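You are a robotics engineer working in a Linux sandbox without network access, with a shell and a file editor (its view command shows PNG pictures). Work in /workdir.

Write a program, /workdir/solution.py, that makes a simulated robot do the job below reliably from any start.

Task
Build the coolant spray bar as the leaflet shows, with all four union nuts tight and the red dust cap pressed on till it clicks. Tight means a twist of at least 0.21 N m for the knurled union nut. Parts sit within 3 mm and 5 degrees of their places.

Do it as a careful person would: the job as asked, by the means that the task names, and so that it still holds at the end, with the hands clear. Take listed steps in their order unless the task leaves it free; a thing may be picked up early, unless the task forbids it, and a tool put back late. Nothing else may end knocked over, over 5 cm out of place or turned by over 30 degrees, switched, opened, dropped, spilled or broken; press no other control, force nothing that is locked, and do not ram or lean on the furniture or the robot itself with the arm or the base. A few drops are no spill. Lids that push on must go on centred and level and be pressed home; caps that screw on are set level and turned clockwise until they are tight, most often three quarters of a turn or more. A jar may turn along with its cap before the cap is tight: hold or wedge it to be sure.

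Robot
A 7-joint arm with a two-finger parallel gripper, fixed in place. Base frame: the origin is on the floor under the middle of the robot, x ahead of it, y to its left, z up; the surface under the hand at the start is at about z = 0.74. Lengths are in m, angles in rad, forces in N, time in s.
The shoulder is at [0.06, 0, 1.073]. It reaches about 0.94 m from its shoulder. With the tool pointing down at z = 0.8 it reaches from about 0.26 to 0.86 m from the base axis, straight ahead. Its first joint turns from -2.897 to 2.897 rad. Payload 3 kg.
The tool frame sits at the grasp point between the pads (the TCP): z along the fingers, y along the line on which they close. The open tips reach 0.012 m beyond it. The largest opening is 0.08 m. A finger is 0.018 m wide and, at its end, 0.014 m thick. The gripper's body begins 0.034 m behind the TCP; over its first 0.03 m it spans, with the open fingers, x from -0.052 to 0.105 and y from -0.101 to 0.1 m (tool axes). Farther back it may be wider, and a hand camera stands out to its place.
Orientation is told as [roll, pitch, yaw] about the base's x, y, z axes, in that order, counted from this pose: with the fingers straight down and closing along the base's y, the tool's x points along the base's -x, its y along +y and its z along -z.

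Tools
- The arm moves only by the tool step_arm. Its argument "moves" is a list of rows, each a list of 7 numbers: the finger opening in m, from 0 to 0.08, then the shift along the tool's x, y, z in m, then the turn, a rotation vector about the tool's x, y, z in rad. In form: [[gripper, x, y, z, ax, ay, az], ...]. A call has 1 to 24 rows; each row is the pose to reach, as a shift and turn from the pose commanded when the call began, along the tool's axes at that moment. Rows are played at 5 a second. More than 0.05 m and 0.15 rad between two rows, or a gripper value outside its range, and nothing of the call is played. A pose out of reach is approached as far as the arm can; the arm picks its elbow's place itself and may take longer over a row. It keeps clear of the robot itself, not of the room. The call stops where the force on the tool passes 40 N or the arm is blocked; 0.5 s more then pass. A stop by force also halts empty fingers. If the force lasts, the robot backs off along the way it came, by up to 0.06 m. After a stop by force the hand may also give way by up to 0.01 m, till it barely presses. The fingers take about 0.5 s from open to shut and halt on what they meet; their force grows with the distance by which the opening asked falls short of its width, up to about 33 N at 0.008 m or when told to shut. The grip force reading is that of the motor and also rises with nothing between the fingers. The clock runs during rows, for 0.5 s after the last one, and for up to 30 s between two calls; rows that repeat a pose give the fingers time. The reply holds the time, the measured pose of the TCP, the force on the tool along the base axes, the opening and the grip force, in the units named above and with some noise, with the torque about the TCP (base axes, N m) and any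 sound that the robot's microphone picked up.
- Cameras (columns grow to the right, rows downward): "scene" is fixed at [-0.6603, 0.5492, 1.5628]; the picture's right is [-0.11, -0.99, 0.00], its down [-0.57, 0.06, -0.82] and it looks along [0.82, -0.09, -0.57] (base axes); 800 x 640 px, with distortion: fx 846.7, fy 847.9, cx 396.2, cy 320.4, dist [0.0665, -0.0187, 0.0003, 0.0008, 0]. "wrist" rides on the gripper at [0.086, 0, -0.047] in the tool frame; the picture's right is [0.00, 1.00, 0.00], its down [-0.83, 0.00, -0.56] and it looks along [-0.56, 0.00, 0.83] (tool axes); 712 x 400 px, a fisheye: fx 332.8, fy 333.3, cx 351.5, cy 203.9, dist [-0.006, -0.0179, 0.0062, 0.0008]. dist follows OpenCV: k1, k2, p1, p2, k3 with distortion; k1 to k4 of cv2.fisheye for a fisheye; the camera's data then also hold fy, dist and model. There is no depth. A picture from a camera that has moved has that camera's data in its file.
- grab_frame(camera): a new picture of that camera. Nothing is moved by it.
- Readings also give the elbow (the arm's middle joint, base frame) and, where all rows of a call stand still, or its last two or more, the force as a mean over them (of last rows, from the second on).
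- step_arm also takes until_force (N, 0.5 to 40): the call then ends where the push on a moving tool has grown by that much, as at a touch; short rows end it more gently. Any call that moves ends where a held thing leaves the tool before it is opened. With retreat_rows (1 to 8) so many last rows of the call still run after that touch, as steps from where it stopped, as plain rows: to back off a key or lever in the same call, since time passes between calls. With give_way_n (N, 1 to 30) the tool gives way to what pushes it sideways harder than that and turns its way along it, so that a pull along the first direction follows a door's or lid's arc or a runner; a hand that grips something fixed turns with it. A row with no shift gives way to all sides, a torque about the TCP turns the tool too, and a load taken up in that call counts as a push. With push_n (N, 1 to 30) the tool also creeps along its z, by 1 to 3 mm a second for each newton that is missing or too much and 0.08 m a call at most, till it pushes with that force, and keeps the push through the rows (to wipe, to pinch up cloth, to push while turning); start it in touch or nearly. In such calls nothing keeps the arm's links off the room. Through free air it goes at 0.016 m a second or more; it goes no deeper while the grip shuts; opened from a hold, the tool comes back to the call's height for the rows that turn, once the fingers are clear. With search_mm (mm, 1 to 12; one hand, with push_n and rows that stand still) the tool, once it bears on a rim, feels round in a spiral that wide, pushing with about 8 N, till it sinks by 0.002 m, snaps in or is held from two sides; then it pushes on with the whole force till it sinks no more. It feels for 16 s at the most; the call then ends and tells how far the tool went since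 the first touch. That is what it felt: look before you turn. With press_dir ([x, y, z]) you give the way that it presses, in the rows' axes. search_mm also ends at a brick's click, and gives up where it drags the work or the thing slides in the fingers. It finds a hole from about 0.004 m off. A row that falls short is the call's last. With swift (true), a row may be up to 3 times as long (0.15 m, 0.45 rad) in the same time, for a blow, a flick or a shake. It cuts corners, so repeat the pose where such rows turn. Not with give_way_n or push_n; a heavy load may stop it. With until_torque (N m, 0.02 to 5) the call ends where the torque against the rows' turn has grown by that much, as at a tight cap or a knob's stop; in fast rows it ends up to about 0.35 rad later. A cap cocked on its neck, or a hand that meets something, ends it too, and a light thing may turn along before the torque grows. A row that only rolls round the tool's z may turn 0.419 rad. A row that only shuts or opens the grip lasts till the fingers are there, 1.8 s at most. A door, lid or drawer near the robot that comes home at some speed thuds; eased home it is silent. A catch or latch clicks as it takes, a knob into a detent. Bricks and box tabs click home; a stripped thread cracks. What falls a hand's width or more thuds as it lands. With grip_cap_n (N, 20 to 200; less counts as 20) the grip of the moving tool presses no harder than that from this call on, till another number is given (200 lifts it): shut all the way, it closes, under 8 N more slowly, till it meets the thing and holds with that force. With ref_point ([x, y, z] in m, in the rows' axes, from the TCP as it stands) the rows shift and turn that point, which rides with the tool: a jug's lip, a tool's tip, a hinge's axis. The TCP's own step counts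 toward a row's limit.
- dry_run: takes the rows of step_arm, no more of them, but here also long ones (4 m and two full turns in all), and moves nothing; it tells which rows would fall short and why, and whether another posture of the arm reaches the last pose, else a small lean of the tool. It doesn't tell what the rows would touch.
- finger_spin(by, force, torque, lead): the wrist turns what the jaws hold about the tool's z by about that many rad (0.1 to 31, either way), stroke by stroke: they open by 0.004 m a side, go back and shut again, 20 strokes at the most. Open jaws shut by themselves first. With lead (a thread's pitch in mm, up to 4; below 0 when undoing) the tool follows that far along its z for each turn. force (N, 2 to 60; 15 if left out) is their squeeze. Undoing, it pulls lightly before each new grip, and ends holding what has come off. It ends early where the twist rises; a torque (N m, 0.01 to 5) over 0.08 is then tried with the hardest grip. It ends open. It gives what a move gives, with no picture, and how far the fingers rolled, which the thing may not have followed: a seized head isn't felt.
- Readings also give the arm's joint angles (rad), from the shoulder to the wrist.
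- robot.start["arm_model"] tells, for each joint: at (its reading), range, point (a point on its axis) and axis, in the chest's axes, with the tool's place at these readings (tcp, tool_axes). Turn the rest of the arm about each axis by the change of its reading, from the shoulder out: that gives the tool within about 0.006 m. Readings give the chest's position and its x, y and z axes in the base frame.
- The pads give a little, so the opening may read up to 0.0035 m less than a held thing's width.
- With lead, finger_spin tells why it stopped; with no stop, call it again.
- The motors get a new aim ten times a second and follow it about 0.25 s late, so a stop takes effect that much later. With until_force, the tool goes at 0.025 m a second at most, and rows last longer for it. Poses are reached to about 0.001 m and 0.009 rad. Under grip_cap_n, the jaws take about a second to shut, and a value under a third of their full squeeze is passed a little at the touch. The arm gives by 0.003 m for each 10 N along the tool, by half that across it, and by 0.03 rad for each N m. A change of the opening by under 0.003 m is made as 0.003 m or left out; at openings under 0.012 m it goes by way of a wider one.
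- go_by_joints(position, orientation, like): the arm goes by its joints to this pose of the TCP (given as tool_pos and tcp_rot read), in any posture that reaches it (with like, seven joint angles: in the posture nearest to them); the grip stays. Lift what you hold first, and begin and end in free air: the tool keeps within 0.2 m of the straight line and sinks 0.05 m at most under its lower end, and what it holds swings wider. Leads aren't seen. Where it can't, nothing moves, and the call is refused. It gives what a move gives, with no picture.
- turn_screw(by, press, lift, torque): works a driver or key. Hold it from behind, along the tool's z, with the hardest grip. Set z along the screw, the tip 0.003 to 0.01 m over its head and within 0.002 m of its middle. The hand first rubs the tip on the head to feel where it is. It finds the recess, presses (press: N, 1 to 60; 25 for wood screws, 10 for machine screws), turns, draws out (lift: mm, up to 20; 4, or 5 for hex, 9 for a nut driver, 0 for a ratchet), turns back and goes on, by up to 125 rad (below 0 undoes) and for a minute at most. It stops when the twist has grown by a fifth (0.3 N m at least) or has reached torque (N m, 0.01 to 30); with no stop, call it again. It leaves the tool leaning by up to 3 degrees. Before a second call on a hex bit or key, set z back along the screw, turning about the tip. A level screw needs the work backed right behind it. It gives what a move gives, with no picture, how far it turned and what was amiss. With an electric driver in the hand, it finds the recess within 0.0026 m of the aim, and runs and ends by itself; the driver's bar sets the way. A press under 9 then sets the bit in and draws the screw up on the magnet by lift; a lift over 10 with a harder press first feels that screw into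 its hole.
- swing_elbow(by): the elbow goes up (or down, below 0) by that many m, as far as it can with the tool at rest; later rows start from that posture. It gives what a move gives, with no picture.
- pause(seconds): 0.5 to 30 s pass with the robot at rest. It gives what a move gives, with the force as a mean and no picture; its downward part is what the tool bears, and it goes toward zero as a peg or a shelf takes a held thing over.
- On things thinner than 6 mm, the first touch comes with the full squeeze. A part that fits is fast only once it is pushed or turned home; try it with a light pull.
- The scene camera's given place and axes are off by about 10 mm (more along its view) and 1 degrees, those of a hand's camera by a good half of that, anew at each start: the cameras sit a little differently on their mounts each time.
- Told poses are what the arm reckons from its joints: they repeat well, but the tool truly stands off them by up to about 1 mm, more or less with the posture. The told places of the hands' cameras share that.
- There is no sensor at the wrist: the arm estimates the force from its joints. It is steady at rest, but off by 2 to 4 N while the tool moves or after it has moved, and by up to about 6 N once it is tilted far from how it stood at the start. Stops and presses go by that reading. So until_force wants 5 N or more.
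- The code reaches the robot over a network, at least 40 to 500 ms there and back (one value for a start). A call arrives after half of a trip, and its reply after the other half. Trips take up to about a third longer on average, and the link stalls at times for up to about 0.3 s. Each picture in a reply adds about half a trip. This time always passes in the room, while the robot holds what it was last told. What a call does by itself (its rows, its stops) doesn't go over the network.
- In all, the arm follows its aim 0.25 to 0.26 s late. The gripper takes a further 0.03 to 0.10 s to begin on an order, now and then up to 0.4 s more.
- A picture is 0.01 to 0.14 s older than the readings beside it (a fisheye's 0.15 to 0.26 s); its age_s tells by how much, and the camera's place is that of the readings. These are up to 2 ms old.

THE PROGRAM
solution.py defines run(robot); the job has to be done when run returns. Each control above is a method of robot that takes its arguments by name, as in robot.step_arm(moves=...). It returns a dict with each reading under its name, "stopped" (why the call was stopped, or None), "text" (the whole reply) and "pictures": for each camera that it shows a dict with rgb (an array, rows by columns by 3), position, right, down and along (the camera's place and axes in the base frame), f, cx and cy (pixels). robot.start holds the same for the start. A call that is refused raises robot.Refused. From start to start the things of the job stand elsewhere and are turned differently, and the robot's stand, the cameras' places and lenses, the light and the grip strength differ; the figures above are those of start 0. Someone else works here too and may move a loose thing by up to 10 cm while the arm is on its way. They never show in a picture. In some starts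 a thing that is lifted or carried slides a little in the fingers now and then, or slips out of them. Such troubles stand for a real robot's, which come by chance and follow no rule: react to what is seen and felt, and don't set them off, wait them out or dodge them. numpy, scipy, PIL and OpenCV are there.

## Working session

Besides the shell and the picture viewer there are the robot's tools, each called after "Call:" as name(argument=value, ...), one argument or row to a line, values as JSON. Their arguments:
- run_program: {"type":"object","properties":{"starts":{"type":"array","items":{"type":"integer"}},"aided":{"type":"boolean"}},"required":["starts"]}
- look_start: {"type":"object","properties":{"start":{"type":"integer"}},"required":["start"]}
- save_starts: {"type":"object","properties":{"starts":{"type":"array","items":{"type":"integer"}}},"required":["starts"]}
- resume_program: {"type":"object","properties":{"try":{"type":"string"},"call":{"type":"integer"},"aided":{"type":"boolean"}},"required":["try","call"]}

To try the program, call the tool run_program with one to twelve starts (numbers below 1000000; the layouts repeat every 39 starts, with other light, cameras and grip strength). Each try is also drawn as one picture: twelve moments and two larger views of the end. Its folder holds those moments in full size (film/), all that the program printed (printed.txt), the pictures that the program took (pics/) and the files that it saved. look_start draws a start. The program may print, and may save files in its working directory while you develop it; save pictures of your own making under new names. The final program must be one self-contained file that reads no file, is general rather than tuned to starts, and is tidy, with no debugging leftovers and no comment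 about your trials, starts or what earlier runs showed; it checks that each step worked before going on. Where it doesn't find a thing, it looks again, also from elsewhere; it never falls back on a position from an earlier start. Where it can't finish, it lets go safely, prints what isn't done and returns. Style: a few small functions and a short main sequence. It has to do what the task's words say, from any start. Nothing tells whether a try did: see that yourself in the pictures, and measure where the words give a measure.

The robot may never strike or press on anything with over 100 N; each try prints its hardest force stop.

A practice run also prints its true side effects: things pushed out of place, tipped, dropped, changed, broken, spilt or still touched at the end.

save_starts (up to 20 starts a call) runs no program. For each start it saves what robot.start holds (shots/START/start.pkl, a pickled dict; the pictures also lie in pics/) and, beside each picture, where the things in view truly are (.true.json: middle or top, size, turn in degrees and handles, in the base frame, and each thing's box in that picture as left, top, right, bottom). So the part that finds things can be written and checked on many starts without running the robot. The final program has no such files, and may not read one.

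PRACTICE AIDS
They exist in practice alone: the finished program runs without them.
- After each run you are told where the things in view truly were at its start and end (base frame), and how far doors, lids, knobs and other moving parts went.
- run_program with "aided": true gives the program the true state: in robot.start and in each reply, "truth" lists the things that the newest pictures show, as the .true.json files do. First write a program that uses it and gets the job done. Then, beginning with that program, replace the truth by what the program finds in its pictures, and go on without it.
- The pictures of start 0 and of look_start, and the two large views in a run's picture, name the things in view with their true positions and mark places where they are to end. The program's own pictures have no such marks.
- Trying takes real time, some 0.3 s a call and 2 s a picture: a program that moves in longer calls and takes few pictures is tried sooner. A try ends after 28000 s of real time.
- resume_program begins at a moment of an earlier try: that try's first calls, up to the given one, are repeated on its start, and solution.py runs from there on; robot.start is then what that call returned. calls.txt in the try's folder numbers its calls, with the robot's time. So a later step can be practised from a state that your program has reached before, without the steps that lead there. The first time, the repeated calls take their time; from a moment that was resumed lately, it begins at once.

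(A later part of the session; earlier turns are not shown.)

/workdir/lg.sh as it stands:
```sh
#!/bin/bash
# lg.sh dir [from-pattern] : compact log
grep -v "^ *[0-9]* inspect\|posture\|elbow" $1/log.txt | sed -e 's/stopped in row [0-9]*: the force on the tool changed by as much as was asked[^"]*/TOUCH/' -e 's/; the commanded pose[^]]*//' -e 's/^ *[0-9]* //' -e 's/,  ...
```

Call:
run_program(
  starts=[0,3,4,5,8,10,11,13,14,15,16,25],
  aided=true,
)

```text
start 0: the program ran to its end; ended at 1478 s after 716 calls; force stops 0; side effects: none; picture: runs/042_start0/film.png
truly, at the start (base frame, m): spray bar body middle [0.437, 0.448, 0.766], turned 83.0 degrees; white check valve middle [0.245, 0.507, 0.751], turned -48.0 degrees; steel hose tail middle [0.258, 0.725, 0.776], turned 130.0 degrees; blue strainer middle [0.197, 0.543, 0.751], turned 112.0 degrees; brass spray jet middle [0.389, 0.588, 0.747], turned -150.0 degrees; blue strainer middle [0.081, 0.67, 0.751], turned -108.0 degrees; brass spray jet middle [0.121, 0.627, 0.752], turned 176.0 degrees; blue strainer middle [0.301, 0.508, 0.751], turned -49.0 degrees; brass spray jet middle [0.166, 0.588, 0.747], turned -37.0 degrees; knurled union nut middle [0.655, 0.309, 0.769], turned -52.0 degrees; knurled union nut middle [0.696, 0.217, 0.769], turned -175.0 degrees; knurled union nut middle [0.652, 0.461, 0.751], turned 127.0 degrees; knurled union nut middle [0.695, 0.123, 0.769], turned -27.0 degrees; red dust cap middle [0.587, 0.205, 0.749], turned -157.0 degrees; black parts board middle [0.685, 0.261, 0.749], turned -49.0 degrees
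truly, at the end (base frame, m): spray bar body middle [0.436, 0.448, 0.766], turned 83.0 degrees; white check valve middle [0.425, 0.361, 0.79], turned -61.0 degrees; steel hose tail middle [0.425, 0.361, 0.819], turned 132.0 degrees; blue strainer middle [0.448, 0.535, 0.79], turned -167.0 degrees; brass spray jet middle [0.362, 0.462, 0.748], turned 112.0 degrees; blue strainer middle [0.433, 0.424, 0.79], turned -80.0 degrees; brass spray jet middle [0.421, 0.387, 0.786], turned 154.0 degrees; blue strainer middle [0.441, 0.48, 0.79], turned -44.0 degrees; brass spray jet middle [0.433, 0.424, 0.81], turned -124.0 degrees; knurled union nut middle [0.655, 0.309, 0.769], turned -52.0 degrees; knurled union nut middle [0.696, 0.217, 0.769], turned -175.0 degrees; knurled union nut middle [0.652, 0.461, 0.751], turned 127.0 degrees; knurled union nut middle [0.695, 0.123, 0.769], turned -27.0 degrees; red dust cap middle [0.587, 0.205, 0.749], turned -157.0 degrees; spray bar leaflet middle [0.654, 0.689, 0.873], turned -38.0 degrees; black parts board middle [0.255, 0.679, 0.749], turned -45.0 degrees
port 3: the jet is not where it was
port 2: the jet is not seated
port 4: the jet is not where it was
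port 4: the jet is not where it was
port 4: there is no jet that can be taken
port 4: there is no jet that can be taken
port 4: the jet is not where it was
port 4: there is no jet that can be taken
not done: place the jet (port 4)
not done: place the nut (port 1)
not done: place the nut (port 2)
not done: place the nut (port 3)
not done: place the nut (port 4)
not done: tighten the nut (port 1)
not done: tighten the nut (port 2)
not done: tighten the nut (port 3)
not done: tighten the nut (port 4)
not done: place the cap (port 1)
not done: press the cap (port 1)

start 3: the program ran to its end; ended at 934 s after 504 calls; force stops 0; side effects: none; picture: runs/042_start3/film.png
truly, at the start (base frame, m): spray bar body middle [0.562, 0.494, 0.766], turned -117.0 degrees; white check valve middle [0.356, 0.559, 0.751], turned 11.0 degrees; steel hose tail middle [0.364, 0.76, 0.776], turned 130.0 degrees; blue strainer middle [0.294, 0.586, 0.751], turned 96.0 degrees; brass spray jet middle [0.478, 0.626, 0.752], turned -73.0 degrees; blue strainer middle [0.204, 0.68, 0.751], turned -22.0 degrees; brass spray jet middle [0.24, 0.656, 0.752], turned 170.0 degrees; blue strainer middle [0.273, 0.619, 0.751], turned -131.0 degrees; brass spray jet middle [0.322, 0.803, 0.767], turned -91.0 degrees; knurled union nut middle [0.698, 0.293, 0.769], turned 69.0 degrees; knurled union nut middle [0.832, 0.111, 0.751], turned 100.0 degrees; knurled union nut middle [0.786, 0.473, 0.751], turned 20.0 degrees; knurled union nut middle [0.665, 0.228, 0.769], turned -18.0 degrees; red dust cap middle [0.789, 0.268, 0.767], turned 143.0 degrees; black parts board middle [0.753, 0.265, 0.749], turned -54.0 degrees
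truly, at the end (base frame, m): spray bar body middle [0.563, 0.493, 0.766], turned -117.0 degrees; steel hose tail middle [0.602, 0.572, 0.819], turned 131.0 degrees; brass spray jet middle [0.574, 0.515, 0.81], turned -132.0 degrees; brass spray jet middle [0.549, 0.465, 0.81], turned 171.0 degrees; brass spray jet middle [0.524, 0.415, 0.81], turned -91.0 degrees; knurled union nut middle [0.574, 0.515, 0.801], turned 69.0 degrees; knurled union nut middle [0.523, 0.415, 0.801], turned -27.0 degrees; knurled union nut middle [0.549, 0.465, 0.801], turned -175.0 degrees; knurled union nut middle [0.602, 0.572, 0.801], turned -17.0 degrees; red dust cap middle [0.789, 0.268, 0.767], turned 143.0 degrees; black parts board middle [0.753, 0.265, 0.749], turned -54.0 degrees; black parts board middle [0.361, 0.714, 0.749], turned -45.0 degrees
port 1: there is no clear way
port 1: there is no clear way
port 1: there is no clear way
port 1: there is no clear way
port 1: there is no clear way
port 1: there is no clear way
not done: tighten the nut (port 1)
not done: tighten the nut (port 2)
not done: tighten the nut (port 3)
not done: tighten the nut (port 4)
not done: place the cap (port 1)
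not done: press the cap (port 1)

start 4: the program ran to its end; ended at 2286 s after 1118 calls; force stops 0; side effects: none; picture: runs/042_start4/film.png
truly, at the start (base frame, m): spray bar body middle [0.356, 0.463, 0.766], turned 25.0 degrees; white check valve middle [0.138, 0.59, 0.756], turned -107.0 degrees; steel hose tail middle [0.026, 0.611, 0.761], turned -140.0 degrees; blue strainer middle [0.109, 0.487, 0.751], turned 109.0 degrees; brass spray jet middle [0.194, 0.647, 0.767], turned 59.0 degrees; blue strainer middle [-0.012, 0.626, 0.751], turned 159.0 degrees; brass spray jet middle [0.044, 0.566, 0.752], turned 4.0 degrees; blue strainer middle [0.089, 0.52, 0.751], turned 39.0 degrees; brass spray jet middle [0.145, 0.456, 0.752], turned 52.0 degrees; knurled union nut middle [0.489, 0.26, 0.769], turned 40.0 degrees; knurled union nut middle [0.464, 0.121, 0.769], turned 78.0 degrees; knurled union nut middle [0.631, 0.342, 0.751], turned -98.0 degrees; knurled union nut middle [0.585, 0.209, 0.769], turned 98.0 degrees; red dust cap middle [0.527, 0.102, 0.767], turned -102.0 degrees; black parts board middle [0.148, 0.643, 0.749], turned -45.0 degrees
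truly, at the end (base frame, m): spray bar body middle [0.356, 0.463, 0.766], turned 25.0 degrees; steel hose tail middle [0.276, 0.427, 0.819], turned 66.0 degrees; brass spray jet middle [0.334, 0.453, 0.81], turned 53.0 degrees; brass spray jet middle [0.436, 0.5, 0.81], turned -6.0 degrees; brass spray jet middle [0.385, 0.477, 0.81], turned 47.0 degrees; knurled union nut middle [0.276, 0.426, 0.795], turned 12.0 degrees; knurled union nut middle [0.334, 0.453, 0.795], turned 71.0 degrees; knurled union nut middle [0.436, 0.5, 0.795], turned -62.0 degrees; knurled union nut middle [0.385, 0.477, 0.795], turned 71.0 degrees; red dust cap middle [0.276, 0.427, 0.834], turned -102.0 degrees; black parts board middle [0.148, 0.644, 0.749], turned -45.0 degrees; black parts board middle [0.522, 0.205, 0.749], turned -69.0 degrees; spray bar leaflet middle [0.646, 0.587, 0.873], turned -43.0 degrees
port 3: the jet is not where it was
port 2: the nut is not where it was

start 5: the program ran to its end; ended at 2689 s after 1234 calls; force stops 0; side effects: none; picture: runs/042_start5/film.png
truly, at the start (base frame, m): spray bar body middle [0.582, 0.456, 0.766], turned -177.0 degrees; white check valve middle [0.422, 0.488, 0.748], turned -6.0 degrees; steel hose tail middle [0.494, 0.547, 0.747], turned -134.0 degrees; blue strainer middle [0.34, 0.47, 0.751], turned 142.0 degrees; brass spray jet middle [0.334, 0.488, 0.747], turned 136.0 degrees; blue strainer middle [0.265, 0.675, 0.756], turned 88.0 degrees; brass spray jet middle [0.449, 0.605, 0.767], turned -84.0 degrees; blue strainer middle [0.216, 0.626, 0.751], turned 74.0 degrees; brass spray jet middle [0.267, 0.543, 0.752], turned 92.0 degrees; knurled union nut middle [0.624, 0.287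, 0.769], turned -121.0 degrees; knurled union nut middle [0.841, 0.117, 0.751], turned 13.0 degrees; knurled union nut middle [0.698, 0.319, 0.769], turned 41.0 degrees; knurled union nut middle [0.84, 0.229, 0.769], turned 145.0 degrees; red dust cap middle [0.895, 0.195, 0.748], turned 53.0 degrees
truly, at the end (base frame, m): spray bar body middle [0.582, 0.456, 0.766], turned -177.0 degrees; steel hose tail middle [0.67, 0.46, 0.819], turned 170.0 degrees; brass spray jet middle [0.494, 0.451, 0.81], turned -4.0 degrees; brass spray jet middle [0.55, 0.454, 0.81], turned -120.0 degrees; brass spray jet middle [0.606, 0.457, 0.81], turned 87.0 degrees; knurled union nut middle [0.67, 0.46, 0.795], turned -142.0 degrees; knurled union nut middle [0.494, 0.451, 0.795], turned -12.0 degrees; knurled union nut middle [0.606, 0.457, 0.795], turned 16.0 degrees; knurled union nut middle [0.55, 0.454, 0.795], turned 118.0 degrees; red dust cap middle [0.67, 0.46, 0.834], turned 125.0 degrees; spray bar leaflet middle [0.762, 0.692, 0.873], turned -57.0 degrees; black parts board middle [0.756, 0.255, 0.749], turned -38.0 degrees; black parts board middle [0.361, 0.643, 0.749], turned -45.0 degrees
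port 1: the tail is not seated

start 8: the program ran to its end; ended at 2610 s after 1182 calls; force stops 0; side effects: none; picture: runs/042_start8/film.png
truly, at the start (base frame, m): spray bar body middle [0.589, 0.452, 0.766], turned 38.0 degrees; white check valve middle [0.297, 0.513, 0.751], turned -18.0 degrees; steel hose tail middle [0.394, 0.432, 0.761], turned -35.0 degrees; blue strainer middle [0.465, 0.475, 0.751], turned 1.0 degrees; brass spray jet middle [0.386, 0.556, 0.767], turned -149.0 degrees; blue strainer middle [0.301, 0.64, 0.756], turned 88.0 degrees; brass spray jet middle [0.356, 0.453, 0.752], turned -69.0 degrees; blue strainer middle [0.343, 0.598, 0.756], turned -67.0 degrees; brass spray jet middle [0.357, 0.696, 0.767], turned -91.0 degrees; knurled union nut middle [0.759, 0.228, 0.769], turned 151.0 degrees; knurled union nut middle [0.883, 0.046, 0.755], turned -151.0 degrees; knurled union nut middle [0.831, 0.377, 0.751], turned 8.0 degrees; knurled union nut middle [0.839, 0.198, 0.769], turned 89.0 degrees; red dust cap middle [0.923, 0.158, 0.767], turned 82.0 degrees
truly, at the end (base frame, m): spray bar body middle [0.588, 0.453, 0.766], turned 38.0 degrees; steel hose tail middle [0.519, 0.399, 0.819], turned -41.0 degrees; brass spray jet middle [0.613, 0.473, 0.81], turned -155.0 degrees; brass spray jet middle [0.657, 0.508, 0.81], turned -74.0 degrees; brass spray jet middle [0.569, 0.438, 0.81], turned 140.0 degrees; knurled union nut middle [0.569, 0.438, 0.795], turned 104.0 degrees; knurled union nut middle [0.657, 0.507, 0.795], turned -10.0 degrees; knurled union nut middle [0.519, 0.399, 0.795], turned -146.0 degrees; knurled union nut middle [0.613, 0.473, 0.795], turned 57.0 degrees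; red dust cap middle [0.518, 0.399, 0.835], turned -7.0 degrees; black parts board middle [0.396, 0.608, 0.749], turned -45.0 degrees; spray bar leaflet middle [0.824, 0.604, 0.873], turned -45.0 degrees; black parts board middle [0.823, 0.199, 0.749], turned -58.0 degrees
port 2: the nut does not go in

start 10: the program ran to its end; ended at 2083 s after 981 calls; force stops 0; side effects: none; picture: runs/042_start10/film.png
truly, at the start (base frame, m): spray bar body middle [0.605, 0.354, 0.766], turned 133.0 degrees; white check valve middle [0.363, 0.46, 0.748], turned 128.0 degrees; steel hose tail middle [0.387, 0.43, 0.747], turned 138.0 degrees; blue strainer middle [0.463, 0.477, 0.756], turned -110.0 degrees; brass spray jet middle [0.299, 0.544, 0.752], turned -165.0 degrees; blue strainer middle [0.339, 0.505, 0.751], turned -80.0 degrees; brass spray jet middle [0.52, 0.534, 0.767], turned -84.0 degrees; blue strainer middle [0.439, 0.406, 0.751], turned 142.0 degrees; brass spray jet middle [0.257, 0.558, 0.752], turned -110.0 degrees; knurled union nut middle [0.753, 0.173, 0.769], turned -64.0 degrees; knurled union nut middle [0.846, -0.027, 0.755], turned 37.0 degrees; knurled union nut middle [0.781, 0.223, 0.769], turned -52.0 degrees; knurled union nut middle [0.888, 0.004, 0.755], turned 38.0 degrees; red dust cap middle [0.701, 0.109, 0.767], turned 118.0 degrees; black parts board middle [0.802, 0.139, 0.749], turned -52.0 degrees
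truly, at the end (base frame, m): spray bar body middle [0.605, 0.353, 0.766], turned 133.0 degrees; steel hose tail middle [0.665, 0.288, 0.819], turned -41.0 degrees; brass spray jet middle [0.546, 0.418, 0.81], turned 85.0 degrees; brass spray jet middle [0.621, 0.335, 0.81], turned -128.0 degrees; brass spray jet middle [0.583, 0.376, 0.81], turned -145.0 degrees; knurled union nut middle [0.621, 0.336, 0.795], turned -91.0 degrees; knurled union nut middle [0.545, 0.418, 0.795], turned -37.0 degrees; knurled union nut middle [0.664, 0.288, 0.795], turned -79.0 degrees; knurled union nut middle [0.583, 0.377, 0.795], turned -88.0 degrees; red dust cap middle [0.665, 0.288, 0.834], turned 117.0 degrees; black parts board middle [0.802, 0.139, 0.749], turned -52.0 degrees; spray bar leaflet middle [0.945, 0.491, 0.873], turned -51.0 degrees; black parts board middle [0.431, 0.573, 0.749], turned -45.0 degrees

start 11: the program ran to its end; ended at 1629 s after 834 calls; force stops 0; side effects: none; picture: runs/042_start11/film.png
truly, at the start (base frame, m): spray bar body middle [0.592, 0.452, 0.766], turned 18.0 degrees; white check valve middle [0.385, 0.626, 0.756], turned -107.0 degrees; steel hose tail middle [0.4, 0.725, 0.776], turned 130.0 degrees; blue strainer middle [0.391, 0.512, 0.748], turned 128.0 degrees; brass spray jet middle [0.284, 0.793, 0.747], turned 33.0 degrees; blue strainer middle [0.222, 0.69, 0.751], turned 128.0 degrees; brass spray jet middle [0.24, 0.64, 0.752], turned -18.0 degrees; blue strainer middle [0.315, 0.571, 0.751], turned -171.0 degrees; brass spray jet middle [0.284, 0.618, 0.752], turned 81.0 degrees; knurled union nut middle [0.629, 0.297, 0.755], turned -120.0 degrees; knurled union nut middle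 [0.903, 0.239, 0.769], turned 97.0 degrees; knurled union nut middle [0.751, 0.389, 0.769], turned -40.0 degrees; knurled union nut middle [0.761, 0.132, 0.751], turned -39.0 degrees; red dust cap middle [0.81, 0.338, 0.767], turned -124.0 degrees
truly, at the end (base frame, m): spray bar body middle [0.592, 0.453, 0.766], turned 17.0 degrees; steel hose tail middle [0.508, 0.427, 0.819], turned 175.0 degrees; blue strainer middle [0.676, 0.479, 0.79], turned -146.0 degrees; brass spray jet middle [0.676, 0.479, 0.81], turned 59.0 degrees; blue strainer middle [0.622, 0.463, 0.79], turned 129.0 degrees; brass spray jet middle [0.622, 0.463, 0.81], turned -26.0 degrees; blue strainer middle [0.569, 0.446, 0.79], turned -172.0 degrees; brass spray jet middle [0.569, 0.445, 0.81], turned 141.0 degrees; knurled union nut middle [0.629, 0.297, 0.755], turned -120.0 degrees; knurled union nut middle [0.508, 0.427, 0.801], turned -23.0 degrees; knurled union nut middle [0.636, 0.404, 0.755], turned 18.0 degrees; red dust cap middle [0.81, 0.338, 0.767], turned -124.0 degrees; black parts board middle [0.797, 0.282, 0.749], turned -30.0 degrees; spray bar leaflet middle [0.851, 0.651, 0.873], turned -61.0 degrees; black parts board middle [0.396, 0.679, 0.749], turned -45.0 degrees
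port 2: the fingers missed the jet
port 2: the jet is not where it was
port 2: the jet is not where it was
port 3: the jet is not where it was
port 1: the tail is not seated
port 1: the arm was stopped: stopped in row 14: the held thing left the tool; the commanded pose is now the measured one
port 2: the arm was stopped: stopped in row 10: the held thing left the tool; the commanded pose is now the measured one
port 2: the fingers missed the nut
ABORT troubles

start 13: the program ran to its end; ended at 1132 s after 542 calls; force stops 0; side effects: none; picture: runs/042_start13/film.png
truly, at the start (base frame, m): spray bar body middle [0.561, 0.578, 0.766], turned 31.0 degrees; white check valve middle [0.208, 0.69, 0.748], turned -67.0 degrees; steel hose tail middle [0.236, 0.655, 0.761], turned 93.0 degrees; blue strainer middle [0.378, 0.537, 0.751], turned -103.0 degrees; brass spray jet middle [0.458, 0.587, 0.747], turned -116.0 degrees; blue strainer middle [0.265, 0.746, 0.756], turned 88.0 degrees; brass spray jet middle [0.449, 0.675, 0.767], turned -84.0 degrees; blue strainer middle [0.346, 0.564, 0.751], turned -84.0 degrees; brass spray jet middle [0.275, 0.622, 0.747], turned -176.0 degrees; knurled union nut middle [0.688, 0.399, 0.769], turned -22.0 degrees; knurled union nut middle [0.747, 0.342, 0.769], turned 122.0 degrees; knurled union nut middle [0.813, 0.462, 0.769], turned -31.0 degrees; knurled union nut middle [0.803, 0.295, 0.769], turned 23.0 degrees; red dust cap middle [0.853, 0.284, 0.767], turned 152.0 degrees
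truly, at the end (base frame, m): spray bar body middle [0.561, 0.578, 0.766], turned 31.0 degrees; white check valve middle [0.208, 0.69, 0.748], turned -67.0 degrees; steel hose tail middle [0.236, 0.655, 0.761], turned 93.0 degrees; blue strainer middle [0.378, 0.537, 0.751], turned -103.0 degrees; brass spray jet middle [0.458, 0.587, 0.747], turned -116.0 degrees; blue strainer middle [0.265, 0.746, 0.756], turned 88.0 degrees; brass spray jet middle [0.449, 0.675, 0.767], turned -84.0 degrees; blue strainer middle [0.346, 0.564, 0.751], turned -84.0 degrees; brass spray jet middle [0.275, 0.622, 0.747], turned -176.0 degrees; knurled union nut middle [0.688, 0.399, 0.769], turned -22.0 degrees; knurled union nut middle [0.747, 0.342, 0.769], turned 122.0 degrees; knurled union nut middle [0.813, 0.462, 0.769], turned -31.0 degrees; knurled union nut middle [0.803, 0.295, 0.769], turned 23.0 degrees; red dust cap middle [0.853, 0.284, 0.767], turned 152.0 degrees; spray bar leaflet middle [0.781, 0.707, 0.873], turned -45.0 degrees; black parts board middle [0.361, 0.714, 0.749], turned -45.0 degrees
port 1: there is no room to take hold of the bar
port 1: there is no room to take hold of the bar
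port 1: there is no room to take hold of the bar
port 1: there is no room to take hold of the bar
port 1: there is no room to take hold of the bar
port 1: there is no room to take hold of the bar
not done: prepare the body (port 1)
not done: place the valve (port 1)
not done: place the strainer (port 2)
not done: place the strainer (port 3)
not done: place the strainer (port 4)
not done: place the tail (port 1)
not done: place the jet (port 2)
not done: place the jet (port 3)
not done: place the jet (port 4)
not done: place the nut (port 1)
not done: place the nut (port 2)
not done: place the nut (port 3)
not done: place the nut (port 4)
not done: tighten the nut (port 1)
not done: tighten the nut (port 2)
not done: tighten the nut (port 3)
not done: tighten the nut (port 4)
not done: place the cap (port 1)
not done: press the cap (port 1)

start 14: the program ran to its end; ended at 1477 s after 653 calls; force stops 0; side effects: none; picture: runs/042_start14/film.png
truly, at the start (base frame, m): spray bar body middle [0.623, 0.429, 0.766], turned -47.0 degrees; white check valve middle [0.33, 0.504, 0.748], turned 158.0 degrees; steel hose tail middle [0.283, 0.538, 0.747], turned 130.0 degrees; blue strainer middle [0.515, 0.524, 0.748], turned -145.0 degrees; brass spray jet middle [0.336, 0.472, 0.752], turned 118.0 degrees; blue strainer middle [0.214, 0.612, 0.751], turned -158.0 degrees; brass spray jet middle [0.484, 0.569, 0.767], turned -84.0 degrees; blue strainer middle [0.343, 0.598, 0.756], turned -67.0 degrees; brass spray jet middle [0.385, 0.457, 0.752], turned -22.0 degrees; knurled union nut middle [0.774, 0.253, 0.769], turned 125.0 degrees; knurled union nut middle [0.777, 0.125, 0.769], turned -9.0 degrees; knurled union nut middle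 [0.733, 0.306, 0.769], turned -5.0 degrees; knurled union nut middle [0.68, 0.126, 0.751], turned -140.0 degrees; red dust cap middle [0.878, 0.06, 0.748], turned -107.0 degrees
truly, at the end (base frame, m): spray bar body middle [0.623, 0.429, 0.766], turned -47.0 degrees; white check valve middle [0.563, 0.494, 0.79], turned -79.0 degrees; steel hose tail middle [0.299, 0.531, 0.747], turned 136.0 degrees; brass spray jet middle [0.336, 0.472, 0.752], turned 118.0 degrees; brass spray jet middle [0.485, 0.569, 0.767], turned -84.0 degrees; blue strainer middle [0.606, 0.447, 0.79], turned -68.0 degrees; brass spray jet middle [0.385, 0.457, 0.752], turned -22.0 degrees; black parts board middle [0.396, 0.608, 0.749], turned -45.0 degrees
port 1: the jet is not where it was
port 1: the jet is not where it was
port 3: the arm was stopped: stopped in row 12: the held thing left the tool; the commanded pose is now the measured one
port 3: the arm was stopped: stopped in row 8: the held thing left the tool; the commanded pose is now the measured one
port 4: the fingers missed the strainer
port 4: the fingers missed the strainer
port 4: the fingers missed the strainer
port 1: row 1 steps farther than a row can; nothing moved
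ABORT troubles

start 15: the program ran to its end; ended at 1936 s after 943 calls; force stops 0; side effects: none; picture: runs/042_start15/film.png
truly, at the start (base frame, m): spray bar body middle [0.47, 0.378, 0.766], turned -80.0 degrees; white check valve middle [0.279, 0.52, 0.756], turned -107.0 degrees; steel hose tail middle [0.293, 0.619, 0.776], turned 130.0 degrees; blue strainer middle [0.117, 0.555, 0.751], turned -68.0 degrees; brass spray jet middle [0.246, 0.448, 0.752], turned 74.0 degrees; blue strainer middle [0.187, 0.486, 0.751], turned -81.0 degrees; brass spray jet middle [0.378, 0.534, 0.767], turned -84.0 degrees; blue strainer middle [0.155, 0.519, 0.751], turned -146.0 degrees; brass spray jet middle [0.251, 0.661, 0.767], turned -91.0 degrees; knurled union nut middle [0.608, 0.193, 0.769], turned 45.0 degrees; knurled union nut middle [0.571, 0.109, 0.751], turned -136.0 degrees; knurled union nut middle [0.618, 0.267, 0.769], turned -127.0 degrees; knurled union nut middle [0.732, 0.092, 0.769], turned -77.0 degrees; red dust cap middle [0.647, 0.046, 0.749], turned 91.0 degrees; black parts board middle [0.29, 0.573, 0.749], turned -45.0 degrees
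truly, at the end (base frame, m): spray bar body middle [0.469, 0.377, 0.766], turned -80.0 degrees; steel hose tail middle [0.455, 0.464, 0.819], turned 114.0 degrees; brass spray jet middle [0.475, 0.345, 0.81], turned -6.0 degrees; brass spray jet middle [0.466, 0.4, 0.81], turned -104.0 degrees; brass spray jet middle [0.484, 0.29, 0.81], turned -107.0 degrees; knurled union nut middle [0.465, 0.401, 0.795], turned 19.0 degrees; knurled union nut middle [0.455, 0.464, 0.795], turned -156.0 degrees; knurled union nut middle [0.475, 0.345, 0.795], turned -152.0 degrees; knurled union nut middle [0.484, 0.29, 0.795], turned -98.0 degrees; red dust cap middle [0.455, 0.464, 0.834], turned 125.0 degrees; spray bar leaflet middle [0.675, 0.583, 0.873], turned -45.0 degrees; black parts board middle [0.29, 0.573, 0.749], turned -45.0 degrees
port 2: the jet is not where it was
port 3: the jet is not where it was
port 4: the nut is not where it was
port 4: the jet is not where it was

start 16: the program ran to its end; ended at 3174 s after 1329 calls; force stops 0; side effects: spraybar insert on the floor; picture: runs/042_start16/film.png
truly, at the start (base frame, m): spray bar body middle [0.584, 0.448, 0.766], turned -122.0 degrees; white check valve middle [0.507, 0.582, 0.751], turned 97.0 degrees; steel hose tail middle [0.4, 0.725, 0.776], turned 130.0 degrees; blue strainer middle [0.356, 0.559, 0.751], turned 34.0 degrees; brass spray jet middle [0.219, 0.684, 0.752], turned 122.0 degrees; blue strainer middle [0.235, 0.642, 0.751], turned 6.0 degrees; brass spray jet middle [0.424, 0.501, 0.752], turned 8.0 degrees; blue strainer middle [0.298, 0.559, 0.751], turned -16.0 degrees; brass spray jet middle [0.357, 0.767, 0.767], turned -91.0 degrees; knurled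 union nut middle [0.659, 0.312, 0.769], turned 34.0 degrees; knurled union nut middle [0.827, 0.08, 0.751], turned 44.0 degrees; knurled union nut middle [0.762, 0.429, 0.751], turned 51.0 degrees; knurled union nut middle [0.716, 0.181, 0.769], turned -144.0 degrees; red dust cap middle [0.789, 0.318, 0.767], turned -171.0 degrees
truly, at the end (base frame, m): spray bar body middle [0.584, 0.448, 0.766], turned -122.0 degrees; white check valve middle [0.631, 0.523, 0.79], turned 37.0 degrees; steel hose tail middle [0.4, 0.725, 0.776], turned 130.0 degrees; blue strainer middle [0.597, 0.468, 0.79], turned 64.0 degrees; brass spray jet middle [0.219, 0.684, 0.752], turned 122.0 degrees; blue strainer middle [0.568, 0.421, 0.79], turned 6.0 degrees; brass spray jet middle [0.424, 0.501, 0.752], turned 8.0 degrees; brass spray jet middle [0.357, 0.767, 0.767], turned -91.0 degrees; knurled union nut middle [0.659, 0.312, 0.769], turned 34.0 degrees; knurled union nut middle [0.827, 0.08, 0.751], turned 44.0 degrees; knurled union nut middle [0.762, 0.429, 0.751], turned 51.0 degrees; knurled union nut middle [0.716, 0.181, 0.769], turned -144.0 degrees; red dust cap middle [0.789, 0.318, 0.767], turned -171.0 degrees; black parts board middle [0.76, 0.251, 0.749], turned -51.0 degrees; spray bar leaflet middle [0.839, 0.64, 0.873], turned -32.0 degrees; black parts board middle [0.396, 0.679, 0.749], turned -45.0 degrees
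port 4: the fingers missed the jet
port 4: the arm was stopped: stopped in row 9: the held thing left the tool; the commanded pose is now the measured one
port 4: there is no strainer that can be taken
port 4: there is no strainer that can be taken
port 4: there is no strainer that can be taken
port 4: there is no strainer that can be taken
not done: place the strainer (port 4)
not done: place the tail (port 1)
not done: place the jet (port 2)
not done: place the jet (port 3)
not done: place the jet (port 4)
not done: place the nut (port 1)
not done: place the nut (port 2)
not done: place the nut (port 3)
not done: place the nut (port 4)
not done: tighten the nut (port 1)
not done: tighten the nut (port 2)
not done: tighten the nut (port 3)
not done: tighten the nut (port 4)
not done: place the cap (port 1)
not done: press the cap (port 1)

start 25: the program ran to its end; ended at 1960 s after 973 calls; force stops 0; side effects: none; picture: runs/042_start25/film.png
truly, at the start (base frame, m): spray bar body middle [0.603, 0.442, 0.766], turned -106.0 degrees; white check valve middle [0.293, 0.621, 0.751], turned 115.0 degrees; steel hose tail middle [0.431, 0.7, 0.776], turned 133.0 degrees; blue strainer middle [0.519, 0.523, 0.748], turned -1.0 degrees; brass spray jet middle [0.433, 0.456, 0.752], turned -113.0 degrees; blue strainer middle [0.251, 0.649, 0.748], turned 156.0 degrees; brass spray jet middle [0.329, 0.572, 0.752], turned 72.0 degrees; blue strainer middle [0.348, 0.529, 0.751], turned -16.0 degrees; brass spray jet middle [0.387, 0.74, 0.767], turned -88.0 degrees; knurled union nut middle [0.655, 0.154, 0.758], turned -11.0 degrees; knurled union nut middle [0.931, 0.105, 0.751], turned -166.0 degrees; knurled union nut middle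 [0.7, 0.277, 0.769], turned -68.0 degrees; knurled union nut middle [0.848, 0.181, 0.769], turned -22.0 degrees; red dust cap middle [0.717, 0.193, 0.767], turned 13.0 degrees; black parts board middle [0.43, 0.654, 0.749], turned -42.0 degrees
truly, at the end (base frame, m): spray bar body middle [0.602, 0.442, 0.766], turned -106.0 degrees; steel hose tail middle [0.626, 0.527, 0.819], turned 122.0 degrees; brass spray jet middle [0.578, 0.358, 0.81], turned -117.0 degrees; brass spray jet middle [0.593, 0.411, 0.81], turned 53.0 degrees; brass spray jet middle [0.609, 0.465, 0.81], turned -93.0 degrees; knurled union nut middle [0.578, 0.357, 0.795], turned 52.0 degrees; knurled union nut middle [0.593, 0.411, 0.795], turned -173.0 degrees; knurled union nut middle [0.627, 0.526, 0.795], turned -94.0 degrees; knurled union nut middle [0.609, 0.465, 0.795], turned -48.0 degrees; red dust cap middle [0.626, 0.527, 0.834], turned 12.0 degrees; spray bar leaflet middle [0.759, 0.679, 0.873], turned -47.0 degrees; black parts board middle [0.43, 0.654, 0.749], turned -42.0 degrees; black parts board middle [0.775, 0.194, 0.749], turned -50.0 degrees
port 3: the jet is not where it was
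```

```bash
cd /workdir; W=210 ./lg.sh runs/042_start0 "CK.*jet', 1" | head -170
```

```text
(no output)
```

```bash
cd /workdir && W=200 ./lg.sh runs/042_start0 "jet',1" | head -170
```

```text
CK 345 ('place','jet',1)
PICK jet [122.0,627.9,752.2] t0 f0.63 -> port w11.0 pitch [ 0. -0.] t 675.2
  refit jet [122.2,628.4,752.2] t0 f0.68  TRUE [121.0,627.0,752.0] t0
  lower 0.7690 left 0.4 t687.2 [0.1226,0.6284,0.7694] F[-1.5,-1.4,3.1] w0.0191 []
  lower 0.7610 left -0.3 t688.8 [0.1226,0.6286,0.7607] F[-0.7,-0.8,1.6] w0.0191 []
  picked [0.3,0.3,20.7] 0 t691.3 [0.122,0.6281,0.7803] F[-1.0,0.9,2.5] w0.0112 []
INSERT 691.3
  inhand [0.0,-0.1,20.3] 0.2 f0.38 [434.5,423.5,829.4]  TRUE [433.0,423.0,829.0] t1
  port [0.2,-0.2,-0.0]
  aim [434.8,424.2,817.6] [ 0.   0.2 74.8]
  lower 0.8181 left 0.5 t704.3 [0.4347,0.4241,0.8186] F[-1.4,1.3,2.8] w0.0112 []
IS_SEATED 707.0
  port [0.3,0.1,0.0]
  seated jet NO [-0.0,-0.2,-1.7] f0.00  TRUE [422.0,387.0,786.0] t102
  port [0.4,0.0,0.1]
  seated jet NO [0.2,-0.0,-2.1] f0.00  TRUE [422.0,387.0,786.0] t102
  port [-0.1,0.2,0.0]
  seated jet NO [0.3,0.1,-1.9] f0.00  TRUE [422.0,387.0,786.0] t102
  done is_seated False
  ! place Trouble('the jet is not seated')
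BACK_OFF 720.4
  done back_off None
REVIEW 721.5
IS_SEATED 721.5
  port [-0.2,0.1,0.1]
  seated jet NO [0.2,0.2,-2.0] f0.00  TRUE [422.0,387.0,786.0] t102
  port [0.5,-0.0,0.2]
  seated jet NO [-0.0,-0.1,-0.7] f0.00  TRUE [422.0,387.0,786.0] t102
  port [0.3,-0.3,0.2]
  seated jet NO [-0.1,-0.2,-1.9] f0.00  TRUE [422.0,387.0,786.0] t102
  done is_seated False
IS_SEATED 733.7
  port [0.1,-0.3,0.1]
  seated strainer  [0.1,-0.1,0.3] f0.74  TRUE [434.0,424.0,790.0] t0
  done review None
CK 387 ('place','jet',1)
PICK jet [166.9,589.1,747.6] t102 f0.61 -> port w11.0 pitch [-28.  74.] t 736.5
  refit jet [167.1,589.2,747.6] t102 f0.70  TRUE [166.0,588.0,747.0] t102
  lower 0.7638 left -0.0 t752.2 [0.1607,0.583,0.7638] F[-0.3,1.3,3.3] w0.0191 []
  lower 0.7558 left 0.1 t753.5 [0.1606,0.5828,0.7559] F[-0.8,0.5,3.9] w0.0191 []
  picked [-15.9,-0.1,14.9] 74 t756.0 [0.1609,0.5826,0.7754] F[0.1,1.0,2.8] w0.0106 []
INSERT 756.0
  inhand [-16.3,0.0,14.4] 73.9 f0.43 [435.4,423.7,827.2]  TRUE [434.0,424.0,827.0] t0
  port [0.1,0.0,-0.2]
  aim [444.1,424.2,816.7] [ 0.  73.9 -0.8]
  lower 0.8172 left 0.1 t766.8 [0.4444,0.424,0.8173] F[0.5,-0.1,0.4] w0.0106 []
IS_SEATED 769.3
  port [0.2,-0.1,-0.2]
  seated jet  [-0.0,-0.3,-0.8] f0.82  TRUE [434.0,424.0,810.0] t0
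CK 409 ('place','jet',2)
PICK jet [390.0,588.1,747.6] t102 f0.59 -> 0.758 w11.0 pitch [8. 8.] t 770.4
  refit jet [390.6,588.0,747.6] t102 f0.58  TRUE [389.0,588.0,747.0] t102
  lower 0.7626 left 0.3 t786.7 [0.3961,0.5831,0.7629] F[-0.6,0.7,0.4] w0.0188 []
  lower 0.7546 left -0.3 t788.3 [0.3961,0.5829,0.7543] F[-0.4,1.5,3.2] w0.0188 []
  picked [18.7,-0.1,6.6] -94 t790.8 [0.3961,0.583,0.775] F[-2.2,2.2,1.9] w0.0109 []
PUT_DOWN 790.8
  lower 0.7808 left 0.5 t801.8 [0.3178,0.6217,0.7813] F[-1.9,-1.0,1.3] w0.0109 []
  lower 0.7728 left -0.4 t803.3 [0.3175,0.6216,0.7724] F[-0.4,-0.2,-0.4] w0.0109 []
  done put_down None
PICK jet [323.7,617.1,765.6] t102 f0.62 -> port w11.0 pitch [ 48. -54.] t 816.6
  refit jet [323.4,617.0,765.6] t102 f0.59  TRUE [322.0,617.0,765.0] t102
  lower 0.7818 left 0.5 t830.3 [0.3145,0.6244,0.7823] F[-0.9,-1.2,1.5] w0.0191 []
  lower 0.7738 left -0.3 t831.9 [0.3142,0.6244,0.7735] F[0.4,-1.2,3.3] w0.0191 []
  picked [12.0,0.2,21.0] -54 t834.6 [0.3146,0.6244,0.7939] F[-0.5,0.0,-1.4] w0.0106 []
INSERT 834.6
  inhand [11.9,0.1,20.8] -54.0 f0.61 [442.8,479.7,826.8]  TRUE [442.0,480.0,826.0] t1
  port [0.1,0.1,-0.1]
  aim [451.8,477.3,819.1] [  0.  -54.  164.9]
  lower 0.8196 left 0.4 t851.0 [0.4521,0.4774,0.82] F[-0.1,0.5,0.4] w0.0106 []
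IS_SEATED 853.7
  port [0.5,-0.3,-0.1]
  seated jet  [0.0,0.2,0.8] f0.60  TRUE [441.0,480.0,810.0] t0
CK 457 ('place','jet',3)
PICK jet [448.7,534.2,791.5] t44 f0.46 -> 0.758 w22.1 pitch [9. 9.] t 854.8
  refit jet [448.5,534.8,791.5] t44 f0.00  TRUE [441.0,480.0,810.0] t0
  ! pick Trouble('the jet is not where it was')
BACK_OFF 878.1
  done back_off None
REVIEW 882.3
IS_SEATED 882.3
  port [-0.1,-0.2,0.2]
  seated strainer  [-0.1,-0.1,0.1] f0.72  TRUE [448.0,535.0,790.0] t0
  done review None
CK 472 ('place','jet',3)
PICK jet [435.9,424.9,790.7] t45 f0.41 -> 0.74 w23.0 pitch [9. 9.] t 886.4
  refit jet [436.3,424.2,790.7] t45 f0.19  TRUE [434.0,424.0,810.0] t0
  ! pick Trouble('the jet is not where it was')
BACK_OFF 907.5
  done back_off None
REVIEW 917.3
IS_SEATED 917.3
  port [-0.4,-0.0,-0.2]
  seated strainer  [-0.0,-0.1,0.3] f0.64  TRUE [448.0,535.0,790.0] t0
  done review None
CK 486 ('place','jet',3)
  ! place Trouble('there is no jet that can be taken')
BACK_OFF 920.6
  done back_off None
REVIEW 928.5
PERCH jet [] last f0.00  TRUE [441.0,480.0,810.0] t0
IS_SEATED 938.9
  port [0.4,0.0,0.2]
  seated strainer  [-0.1,-0.1,0.2] f0.67  TRUE [448.0,535.0,790.0] t0
  done review None
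CK 497 ('place','jet',3)
search
  ! place Trouble('there is no jet that can be taken')
BACK_OFF 1222.7
  done back_off None
REVIEW 1236.9
PERCH jet [] last f0.00  TRUE [441.0,480.0,810.0] t0
IS_SEATED 1248.1
  port [-0.1,-0.2,0.3]
  seated strainer  [-0.2,-0.2,0.2] f0.67  TRUE [448.0,535.0,790.0] t0
  done review None
CK 616 ('place','jet',3)
search
PICK jet [455.5,535.1,786.5] t0 f0.29 -> 0.758 w18.0 pitch [0. 0.] t 1428.3
  refit jet [455.6,535.4,786.5] t0 f0.14  TRUE [433.0,424.0,810.0] t0
  ! pick Trouble('the jet is not where it was')
BACK_OFF 1463.7
  done back_off None
REVIEW 1465.8
IS_SEATED 1465.8
  port [-0.1,0.1,0.0]
  seated strainer  [-0.1,0.1,0.4] f0.66  TRUE [448.0,535.0,790.0] t0
  done review None
CK 714 ('place','jet',3)
  ! place Trouble('there is no jet that can be taken')
BACK_OFF 1468.7
  done back_off None
end 1478.0
```

```bash
cd /workdir && cat pics.py; sed -n '/CK 345/,$p' runs/042_start0/log.txt | grep inspect | cut -c1-220; python3 - <<'E'
import json
for i,l in enumerate(open('runs/042_start0/views.jsonl')):
    d=json.loads(l); print(i,d['tag'][:18],end=' | ')
E
cat dev.py | cut -c1-200
```

```text
import json,glob,os,sys
def pics(d):
    L=[json.loads(l) for l in open(d+'/views.jsonl')]; F=sorted(glob.glob(d+'/pics/*_wrist.png'),key=lambda f:int(os.path.basename(f).split('_')[0]))[-len(L):]
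    return list(zip(L,F))
if __name__=='__main__':
    print(' '.join('%s:%s'%(os.path.basename(f).split('_')[0],l['tag'][:5]) for l,f in pics(sys.argv[1]) if l['tag'] in sys.argv[2:]))
 1445 inspect [0.3234 0.617 ] ['jet [323.7, 617.1, 765.6] t102 f0.62']
 1534 inspect [0.4487 0.5342] []
 1585 inspect [0.4359 0.4249] ['jet [422.9, 387.4, 785.9] t102 f0.55']
 1733 inspect [0.408 0.408] ['jet [422.7, 387.4, 785.9] t102 f0.55']
 1776 inspect [0.476 0.488] ['strainer [449.4, 534.4, 790.4] t0 f0.30']
 1815 inspect [0.468 0.424] []
 1836 inspect [0.392 0.344] ['jet [423.3, 387.6, 785.9] t102 f0.50']
 1859 inspect [0.484 0.556] []
 1895 inspect [0.416 0.472] []
 1925 inspect [0.46  0.376] ['jet [422.7, 387.5, 785.9] t102 f0.53']
 1960 inspect [0.424 0.54 ] []
 1982 inspect [0.436 0.332] []
 2087 inspect [0.472 0.508] []
 2102 inspect [0.484 0.552] ['jet [455.5, 535.1, 786.5] t0 f0.29']
 2116 inspect [0.42  0.384] ['jet [422.9, 387.6, 785.9] t102 f0.58']
 2138 inspect [0.464 0.428] []
 2169 inspect [0.456 0.392] []
 2196 inspect [0.456 0.356] ['jet [423.1, 387.3, 785.9] t102 f0.50']
 2230 inspect [0.4555 0.5351] ['strainer [449.0, 535.4, 790.4] t0 f0.45']
0 first | 1 first | 2 first | 3 pan | 4 pan | 5 pan | 6 pan | 7 pan | 8 cal | 9 cal | 10 cal | 11 cal | 12 cal | 13 cal | 14 cal | 15 cal | 16 mid | 17 mid | 18 mid | 19 mid | 20 mid | 21 mid | 22 mid | 23 mid | 24 mid | 25 mid | 26 i 0.7000 0.1200 | 27 i 0.7000 0.1200 | 28 i 0.7000 0.2160 | 29 i 0.7000 0.2160 | 30 i 0.5880 0.2040 | 31 i 0.5880 0.2040 | 32 i 0.6600 0.3120 | 33 i 0.6600 0.3120 | 34 i 0.6600 0.4640 | 35 i 0.6600 0.4640 | 36 i 0.4560 0.3640 | 37 i 0.4560 0.3640 | 38 i 0.4680 0.4400 | 39 i 0.4680 0.4400 | 40 i 0.4320 0.4200 | 41 i 0.4320 0.4200 | 42 i 0.4800 0.5000 | 43 i 0.4800 0.5000 | 44 i 0.4400 0.4760 | 45 i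 0.4400 0.4760 | 46 i 0.4800 0.5600 | 47 i 0.4800 0.5600 | 48 i 0.4480 0.5320 | 49 i 0.4480 0.5320 | 50 i 0.4360 0.5680 | 51 i 0.4360 0.5680 | 52 i 0.3040 0.5120 | 53 i 0.3040 0.5120 | 54 i 0.2480 0.5160 | 55 i 0.2480 0.5160 | 56 i 0.2600 0.7200 | 57 i 0.2600 0.7200 | 58 i 0.2000 0.5520 | 59 i 0.2000 0.5520 | 60 i 0.1240 0.6280 | 61 i 0.1240 0.6280 | 62 i 0.0800 0.6760 | 63 i 0.0800 0.6760 | 64 pick | 65 aim | 66 is_seated | 67 pick | 68 aim | 69 is_seated | 70 pick | 71 i 0.4433 0.4797 | 72 i 0.4433 0.4797 | 73 pick | 74 aim | 75 is_seated | 76 pick | 77 aim | 78 is_seated | 79 pick | 80 aim | 81 is_seated | 82 pick | 83 aim | 84 is_seated | 85 is_seated | 86 is_seated | 87 is_seated | 88 is_seated | 89 is_seated | 90 is_seated | 91 pick | 92 aim | 93 is_seated | 94 pick | 95 i 0.3234 0.6170 | 96 i 0.3234 0.6170 | 97 pick | 98 aim | 99 is_seated | 100 pick | 101 i 0.4487 0.5342 | 102 i 0.4487 0.5342 | 103 is_seated | 104 pick | 105 i 0.4359 0.4249 | 106 i 0.4359 0.4249 | 107 is_seated | 108 perch | 109 perch | 110 is_seated | 111 mid | 112 mid | 113 mid | 114 mid | 115 mid | 116 mid | 117 mid | 118 mid | 119 mid | 120 mid | 121 mid | 122 mid | 123 mid | 124 mid | 125 i 0.4080 0.4080 | 126 i 0.4080 0.4080 | 127 i 0.4760 0.4880 | 128 i 0.4760 0.4880 | 129 i 0.4680 0.4240 | 130 i 0.4680 0.4240 | 131 i 0.3920 0.3440 | 132 i 0.3920 0.3440 | 133 i 0.4840 0.5560 | 134 i 0.4840 0.5560 | 135 i 0.4160 0.4720 | 136 i 0.4160 0.4720 | 137 i 0.4600 0.3760 | 138 i 0.4600 0.3760 | 139 i 0.4240 0.5400 | 140 i 0.4240 0.5400 | 141 i 0.4360 0.3320 | 142 i 0.4360 0.3320 | 143 perch | 144 perch | 145 is_seated | 146 mid | 147 mid | 148 mid | 149 mid | 150 mid | 151 mid | 152 mid | 153 mid | 154 mid | 155 mid | 156 mid | 157 mid | 158 mid | 159 mid | 160 i 0.4720 0.5080 | 161 i 0.4720 0.5080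 | 162 i 0.4840 0.5520 | 163 i 0.4840 0.5520 | 164 i 0.4200 0.3840 | 165 i 0.4200 0.3840 | 166 i 0.4640 0.4280 | 167 i 0.4640 0.4280 | 168 i 0.4560 0.3920 | 169 i 0.4560 0.3920 | 170 i 0.4560 0.3560 | 171 i 0.4560 0.3560 | 172 pick | 173 i 0.4555 0.5351 | 174 i 0.4555 0.5351 | 175 is_seated | import json,pickle,glob,os,sys,time
import numpy as np, cv2
np.set_printoptions(precision=4,suppress=True,linewidth=200)
for _f in sorted(glob.glob('/workdir/src/[a-y]_*.py')): exec(compile(open(_f).read(),_f,'exec'))
def loadpic(f):
    d=json.load(open(f[:-4]+'.json')); d['rgb']=cv2.imread(f)[...,::-1].copy(); return d
def toolof(p):
    R=Rotation.from_matrix(np.array([p['right'],p['down'],p['along']]).T@CAMERA[1].T).as_matrix(); return np.array(p['position'])-R@CAMERA[0],R
def loadview(f,mount=np.zeros(6),opening=.08):
    p=loadpic(f); return View(p,toolof(p),opening,mount)
def loadrun(d,mount=None,tags=None):
    """views logged by devhook"""
    L=[json.loads(l) for l in open(d+'/views.jsonl')]; F=sorted(glob.glob(d+'/pics/*_wrist.png'),key=lambda f:int(os.path.basename(f).split('_')[0]))[1:]
    if mount is None: mount=np.array(L[-1]['mount'])
    out=[]
    for l,f in zip(L,F):
        if tags and l['tag'] not in tags: continue
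        v=View(loadpic(f),(np.array(l['p']),np.array(l['R'])),l['w'],mount); v.tag=l['tag']; v.file=f; v.truth=l.get('truth'); out.append(v)
    return out
def draw(v,items,k=1,box=None):
    im=np.clip(v.image,0,255).astype(np.uint8); o=np.zeros(2)
    if box is not None:
        x,y,h=map(int,box); im=cv2.getRectSubPix(im,(2*h+1,2*h+1),(x,y)); o=np.array([x-h,y-h])
    im=cv2.resize(im,None,fx=k,fy=k,interpolation=cv2.INTER_CUBIC)
    for outline,pose,*col in items:
        P=outline(to_local(pose,v.pose[0]))[0]
        for q in v.project(to_world(pose,P)):
            if abs(q).max()<2000: cv2.circle(im,tuple(np.int32(((q-o+.5)*k-.5)*16)),12,col[0] if col else (255,0,255),-1,16,4)
    return im
def tile(ims,cols,out='/workdir/tmp/c.png'):
    h=max(i.shape[0] for i in ims); w=max(i.shape[1] for i in ims)
    ims=[cv2.copyMakeBorder(i,0,h-i.shape[0],0,w-i.shape[1],0) for i in ims]
    while len(ims)%cols: ims.append(np.zeros_like(ims[0]))
    cv2.imwrite(out,np.vstack([np.hstack(ims[i:i+cols]) for i in range(0,len(ims),cols)])[...,::-1])
def label(im,t): cv2.putText(im,t,(3,14),0,.45,(255,255,0),1); return im
KIND={'white check valve':'valve','steel hose tail':'tail','blue strainer':'strainer','brass spray jet':'jet','knurled union nut':'nut','red dust cap':'cap'}
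def truepart(t):
    k=KIND[t['name']]; tilt=np.radians(t['tilt']); az=np.radians(t['yaw']+90); c=t['centre']
    if t['tilt']==0: floor=t['foot_top_z'][0]
    else: floor=BENCH if c[2]<.76 else BENCH+.018
    sunk=STEM[k] if t['tilt']==0 and .742<floor<.757 else 0
    if sunk: floor=BENCH+.018-sunk
    return Part(k,rest_pose(k,floor,c[0],c[1],az,tilt),sunk),(floor,c[0],c[1],az,tilt)
def instances(runs):
    out=[]
    for d in runs:
        V=loadrun(d); s=int(d.split('start')[1])%39
        P=[t for t in json.load(open(f'/workdir/shots/{s}/pics/000_scene.true.json'))['things'] if t['size'][0]<.05]; P.sort(key=lambda t:-bearing_of(np.array(t['centre'])))
        for i,t in enumerate(P):
            W=[v for v in V if v.tag=='p%d'%i]
            if len(W)==2 and any(u['name']==t['name'] and np.linalg.norm(np.subtract(u['centre'],t['centre']))<.003 for u in W[1].truth): out.append((t,W,d))
    return out
def loadbench(d):
    V=loadrun(d); b=Bench(); P=[v for v in V if v.tag=='pan']; C=[v for v in V if v.tag=='cal']
    s=int(d.split('start')[1])%39; B=json.load(open(f'/workdir/shots/{s}/pics/000_scene.true.json'))['things'][0]
    b.bar,m,q=calibrate(C,[[*B['centre'][:2],np.radians(B['yaw'])]],np.zeros(6))
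    for v in V: v.set_mount(m)
    b.boards=[flat_pose(*f[0]) for f in find_boards(P)]; b.leaflet=flat_pose(*find_leaflet(P)[0]); b.top=find_bench_top(P)
    return b,V
def unpickle(d):
    D=pickle.load(open(d+'/bench.pkl','rb')); b=Bench(); b.__dict__.update(D); b.clutter=b.clutter if isinstance(b.clutter,np.ndarray) else Bench().clutter; b.loose=[Part(**p) for p in D['loose']]; b.
class FakeArm:
    def __init__(self,s=0):
        st=pickle.load(open(f'/workdir/shots/{s}/start.pkl','rb')); self.kinematics=Kinematics(st); self.opening=.08; self.stance=np.array([.45,.3,1,0,0,.6])
def spotof(v): return np.array([float(x) for x in v.tag.split()[1:]])
def viewsof(d,nums):
    import pics as P
    out={}
    for l,f in P.pics(d):
        n=int(os.path.basename(f).split('_')[0])
        if n in nums or l['tag'] in nums:
            v=View(loadpic(f),(np.array(l['p']),np.array(l['R'])),l['w'],np.array(l['mount'])); v.tag=l['tag']; v.truth=l.get('truth'); v.mount=np.array(l['mount']); v.n=n; v.w=l['w']; out[n]=v
    return out
def loadck(f):
    import zlib
    d,a=pickle.loads(zlib.decompress(open(f,'rb').read())); b=Bench(); b.__dict__.update(d)
    mk=lambda p:Part(**{k:v for k,v in p.items() if k in Part.__dataclass_fields__})
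    b.loose=[mk(p) for p in d['loose']]; b.stacks=[[mk(p) for p in s] for s in d['stacks']]; b.top=np.float32(b.top); b.clutter=np.float32(b.clutter); b.done=set()
    return b,a
```

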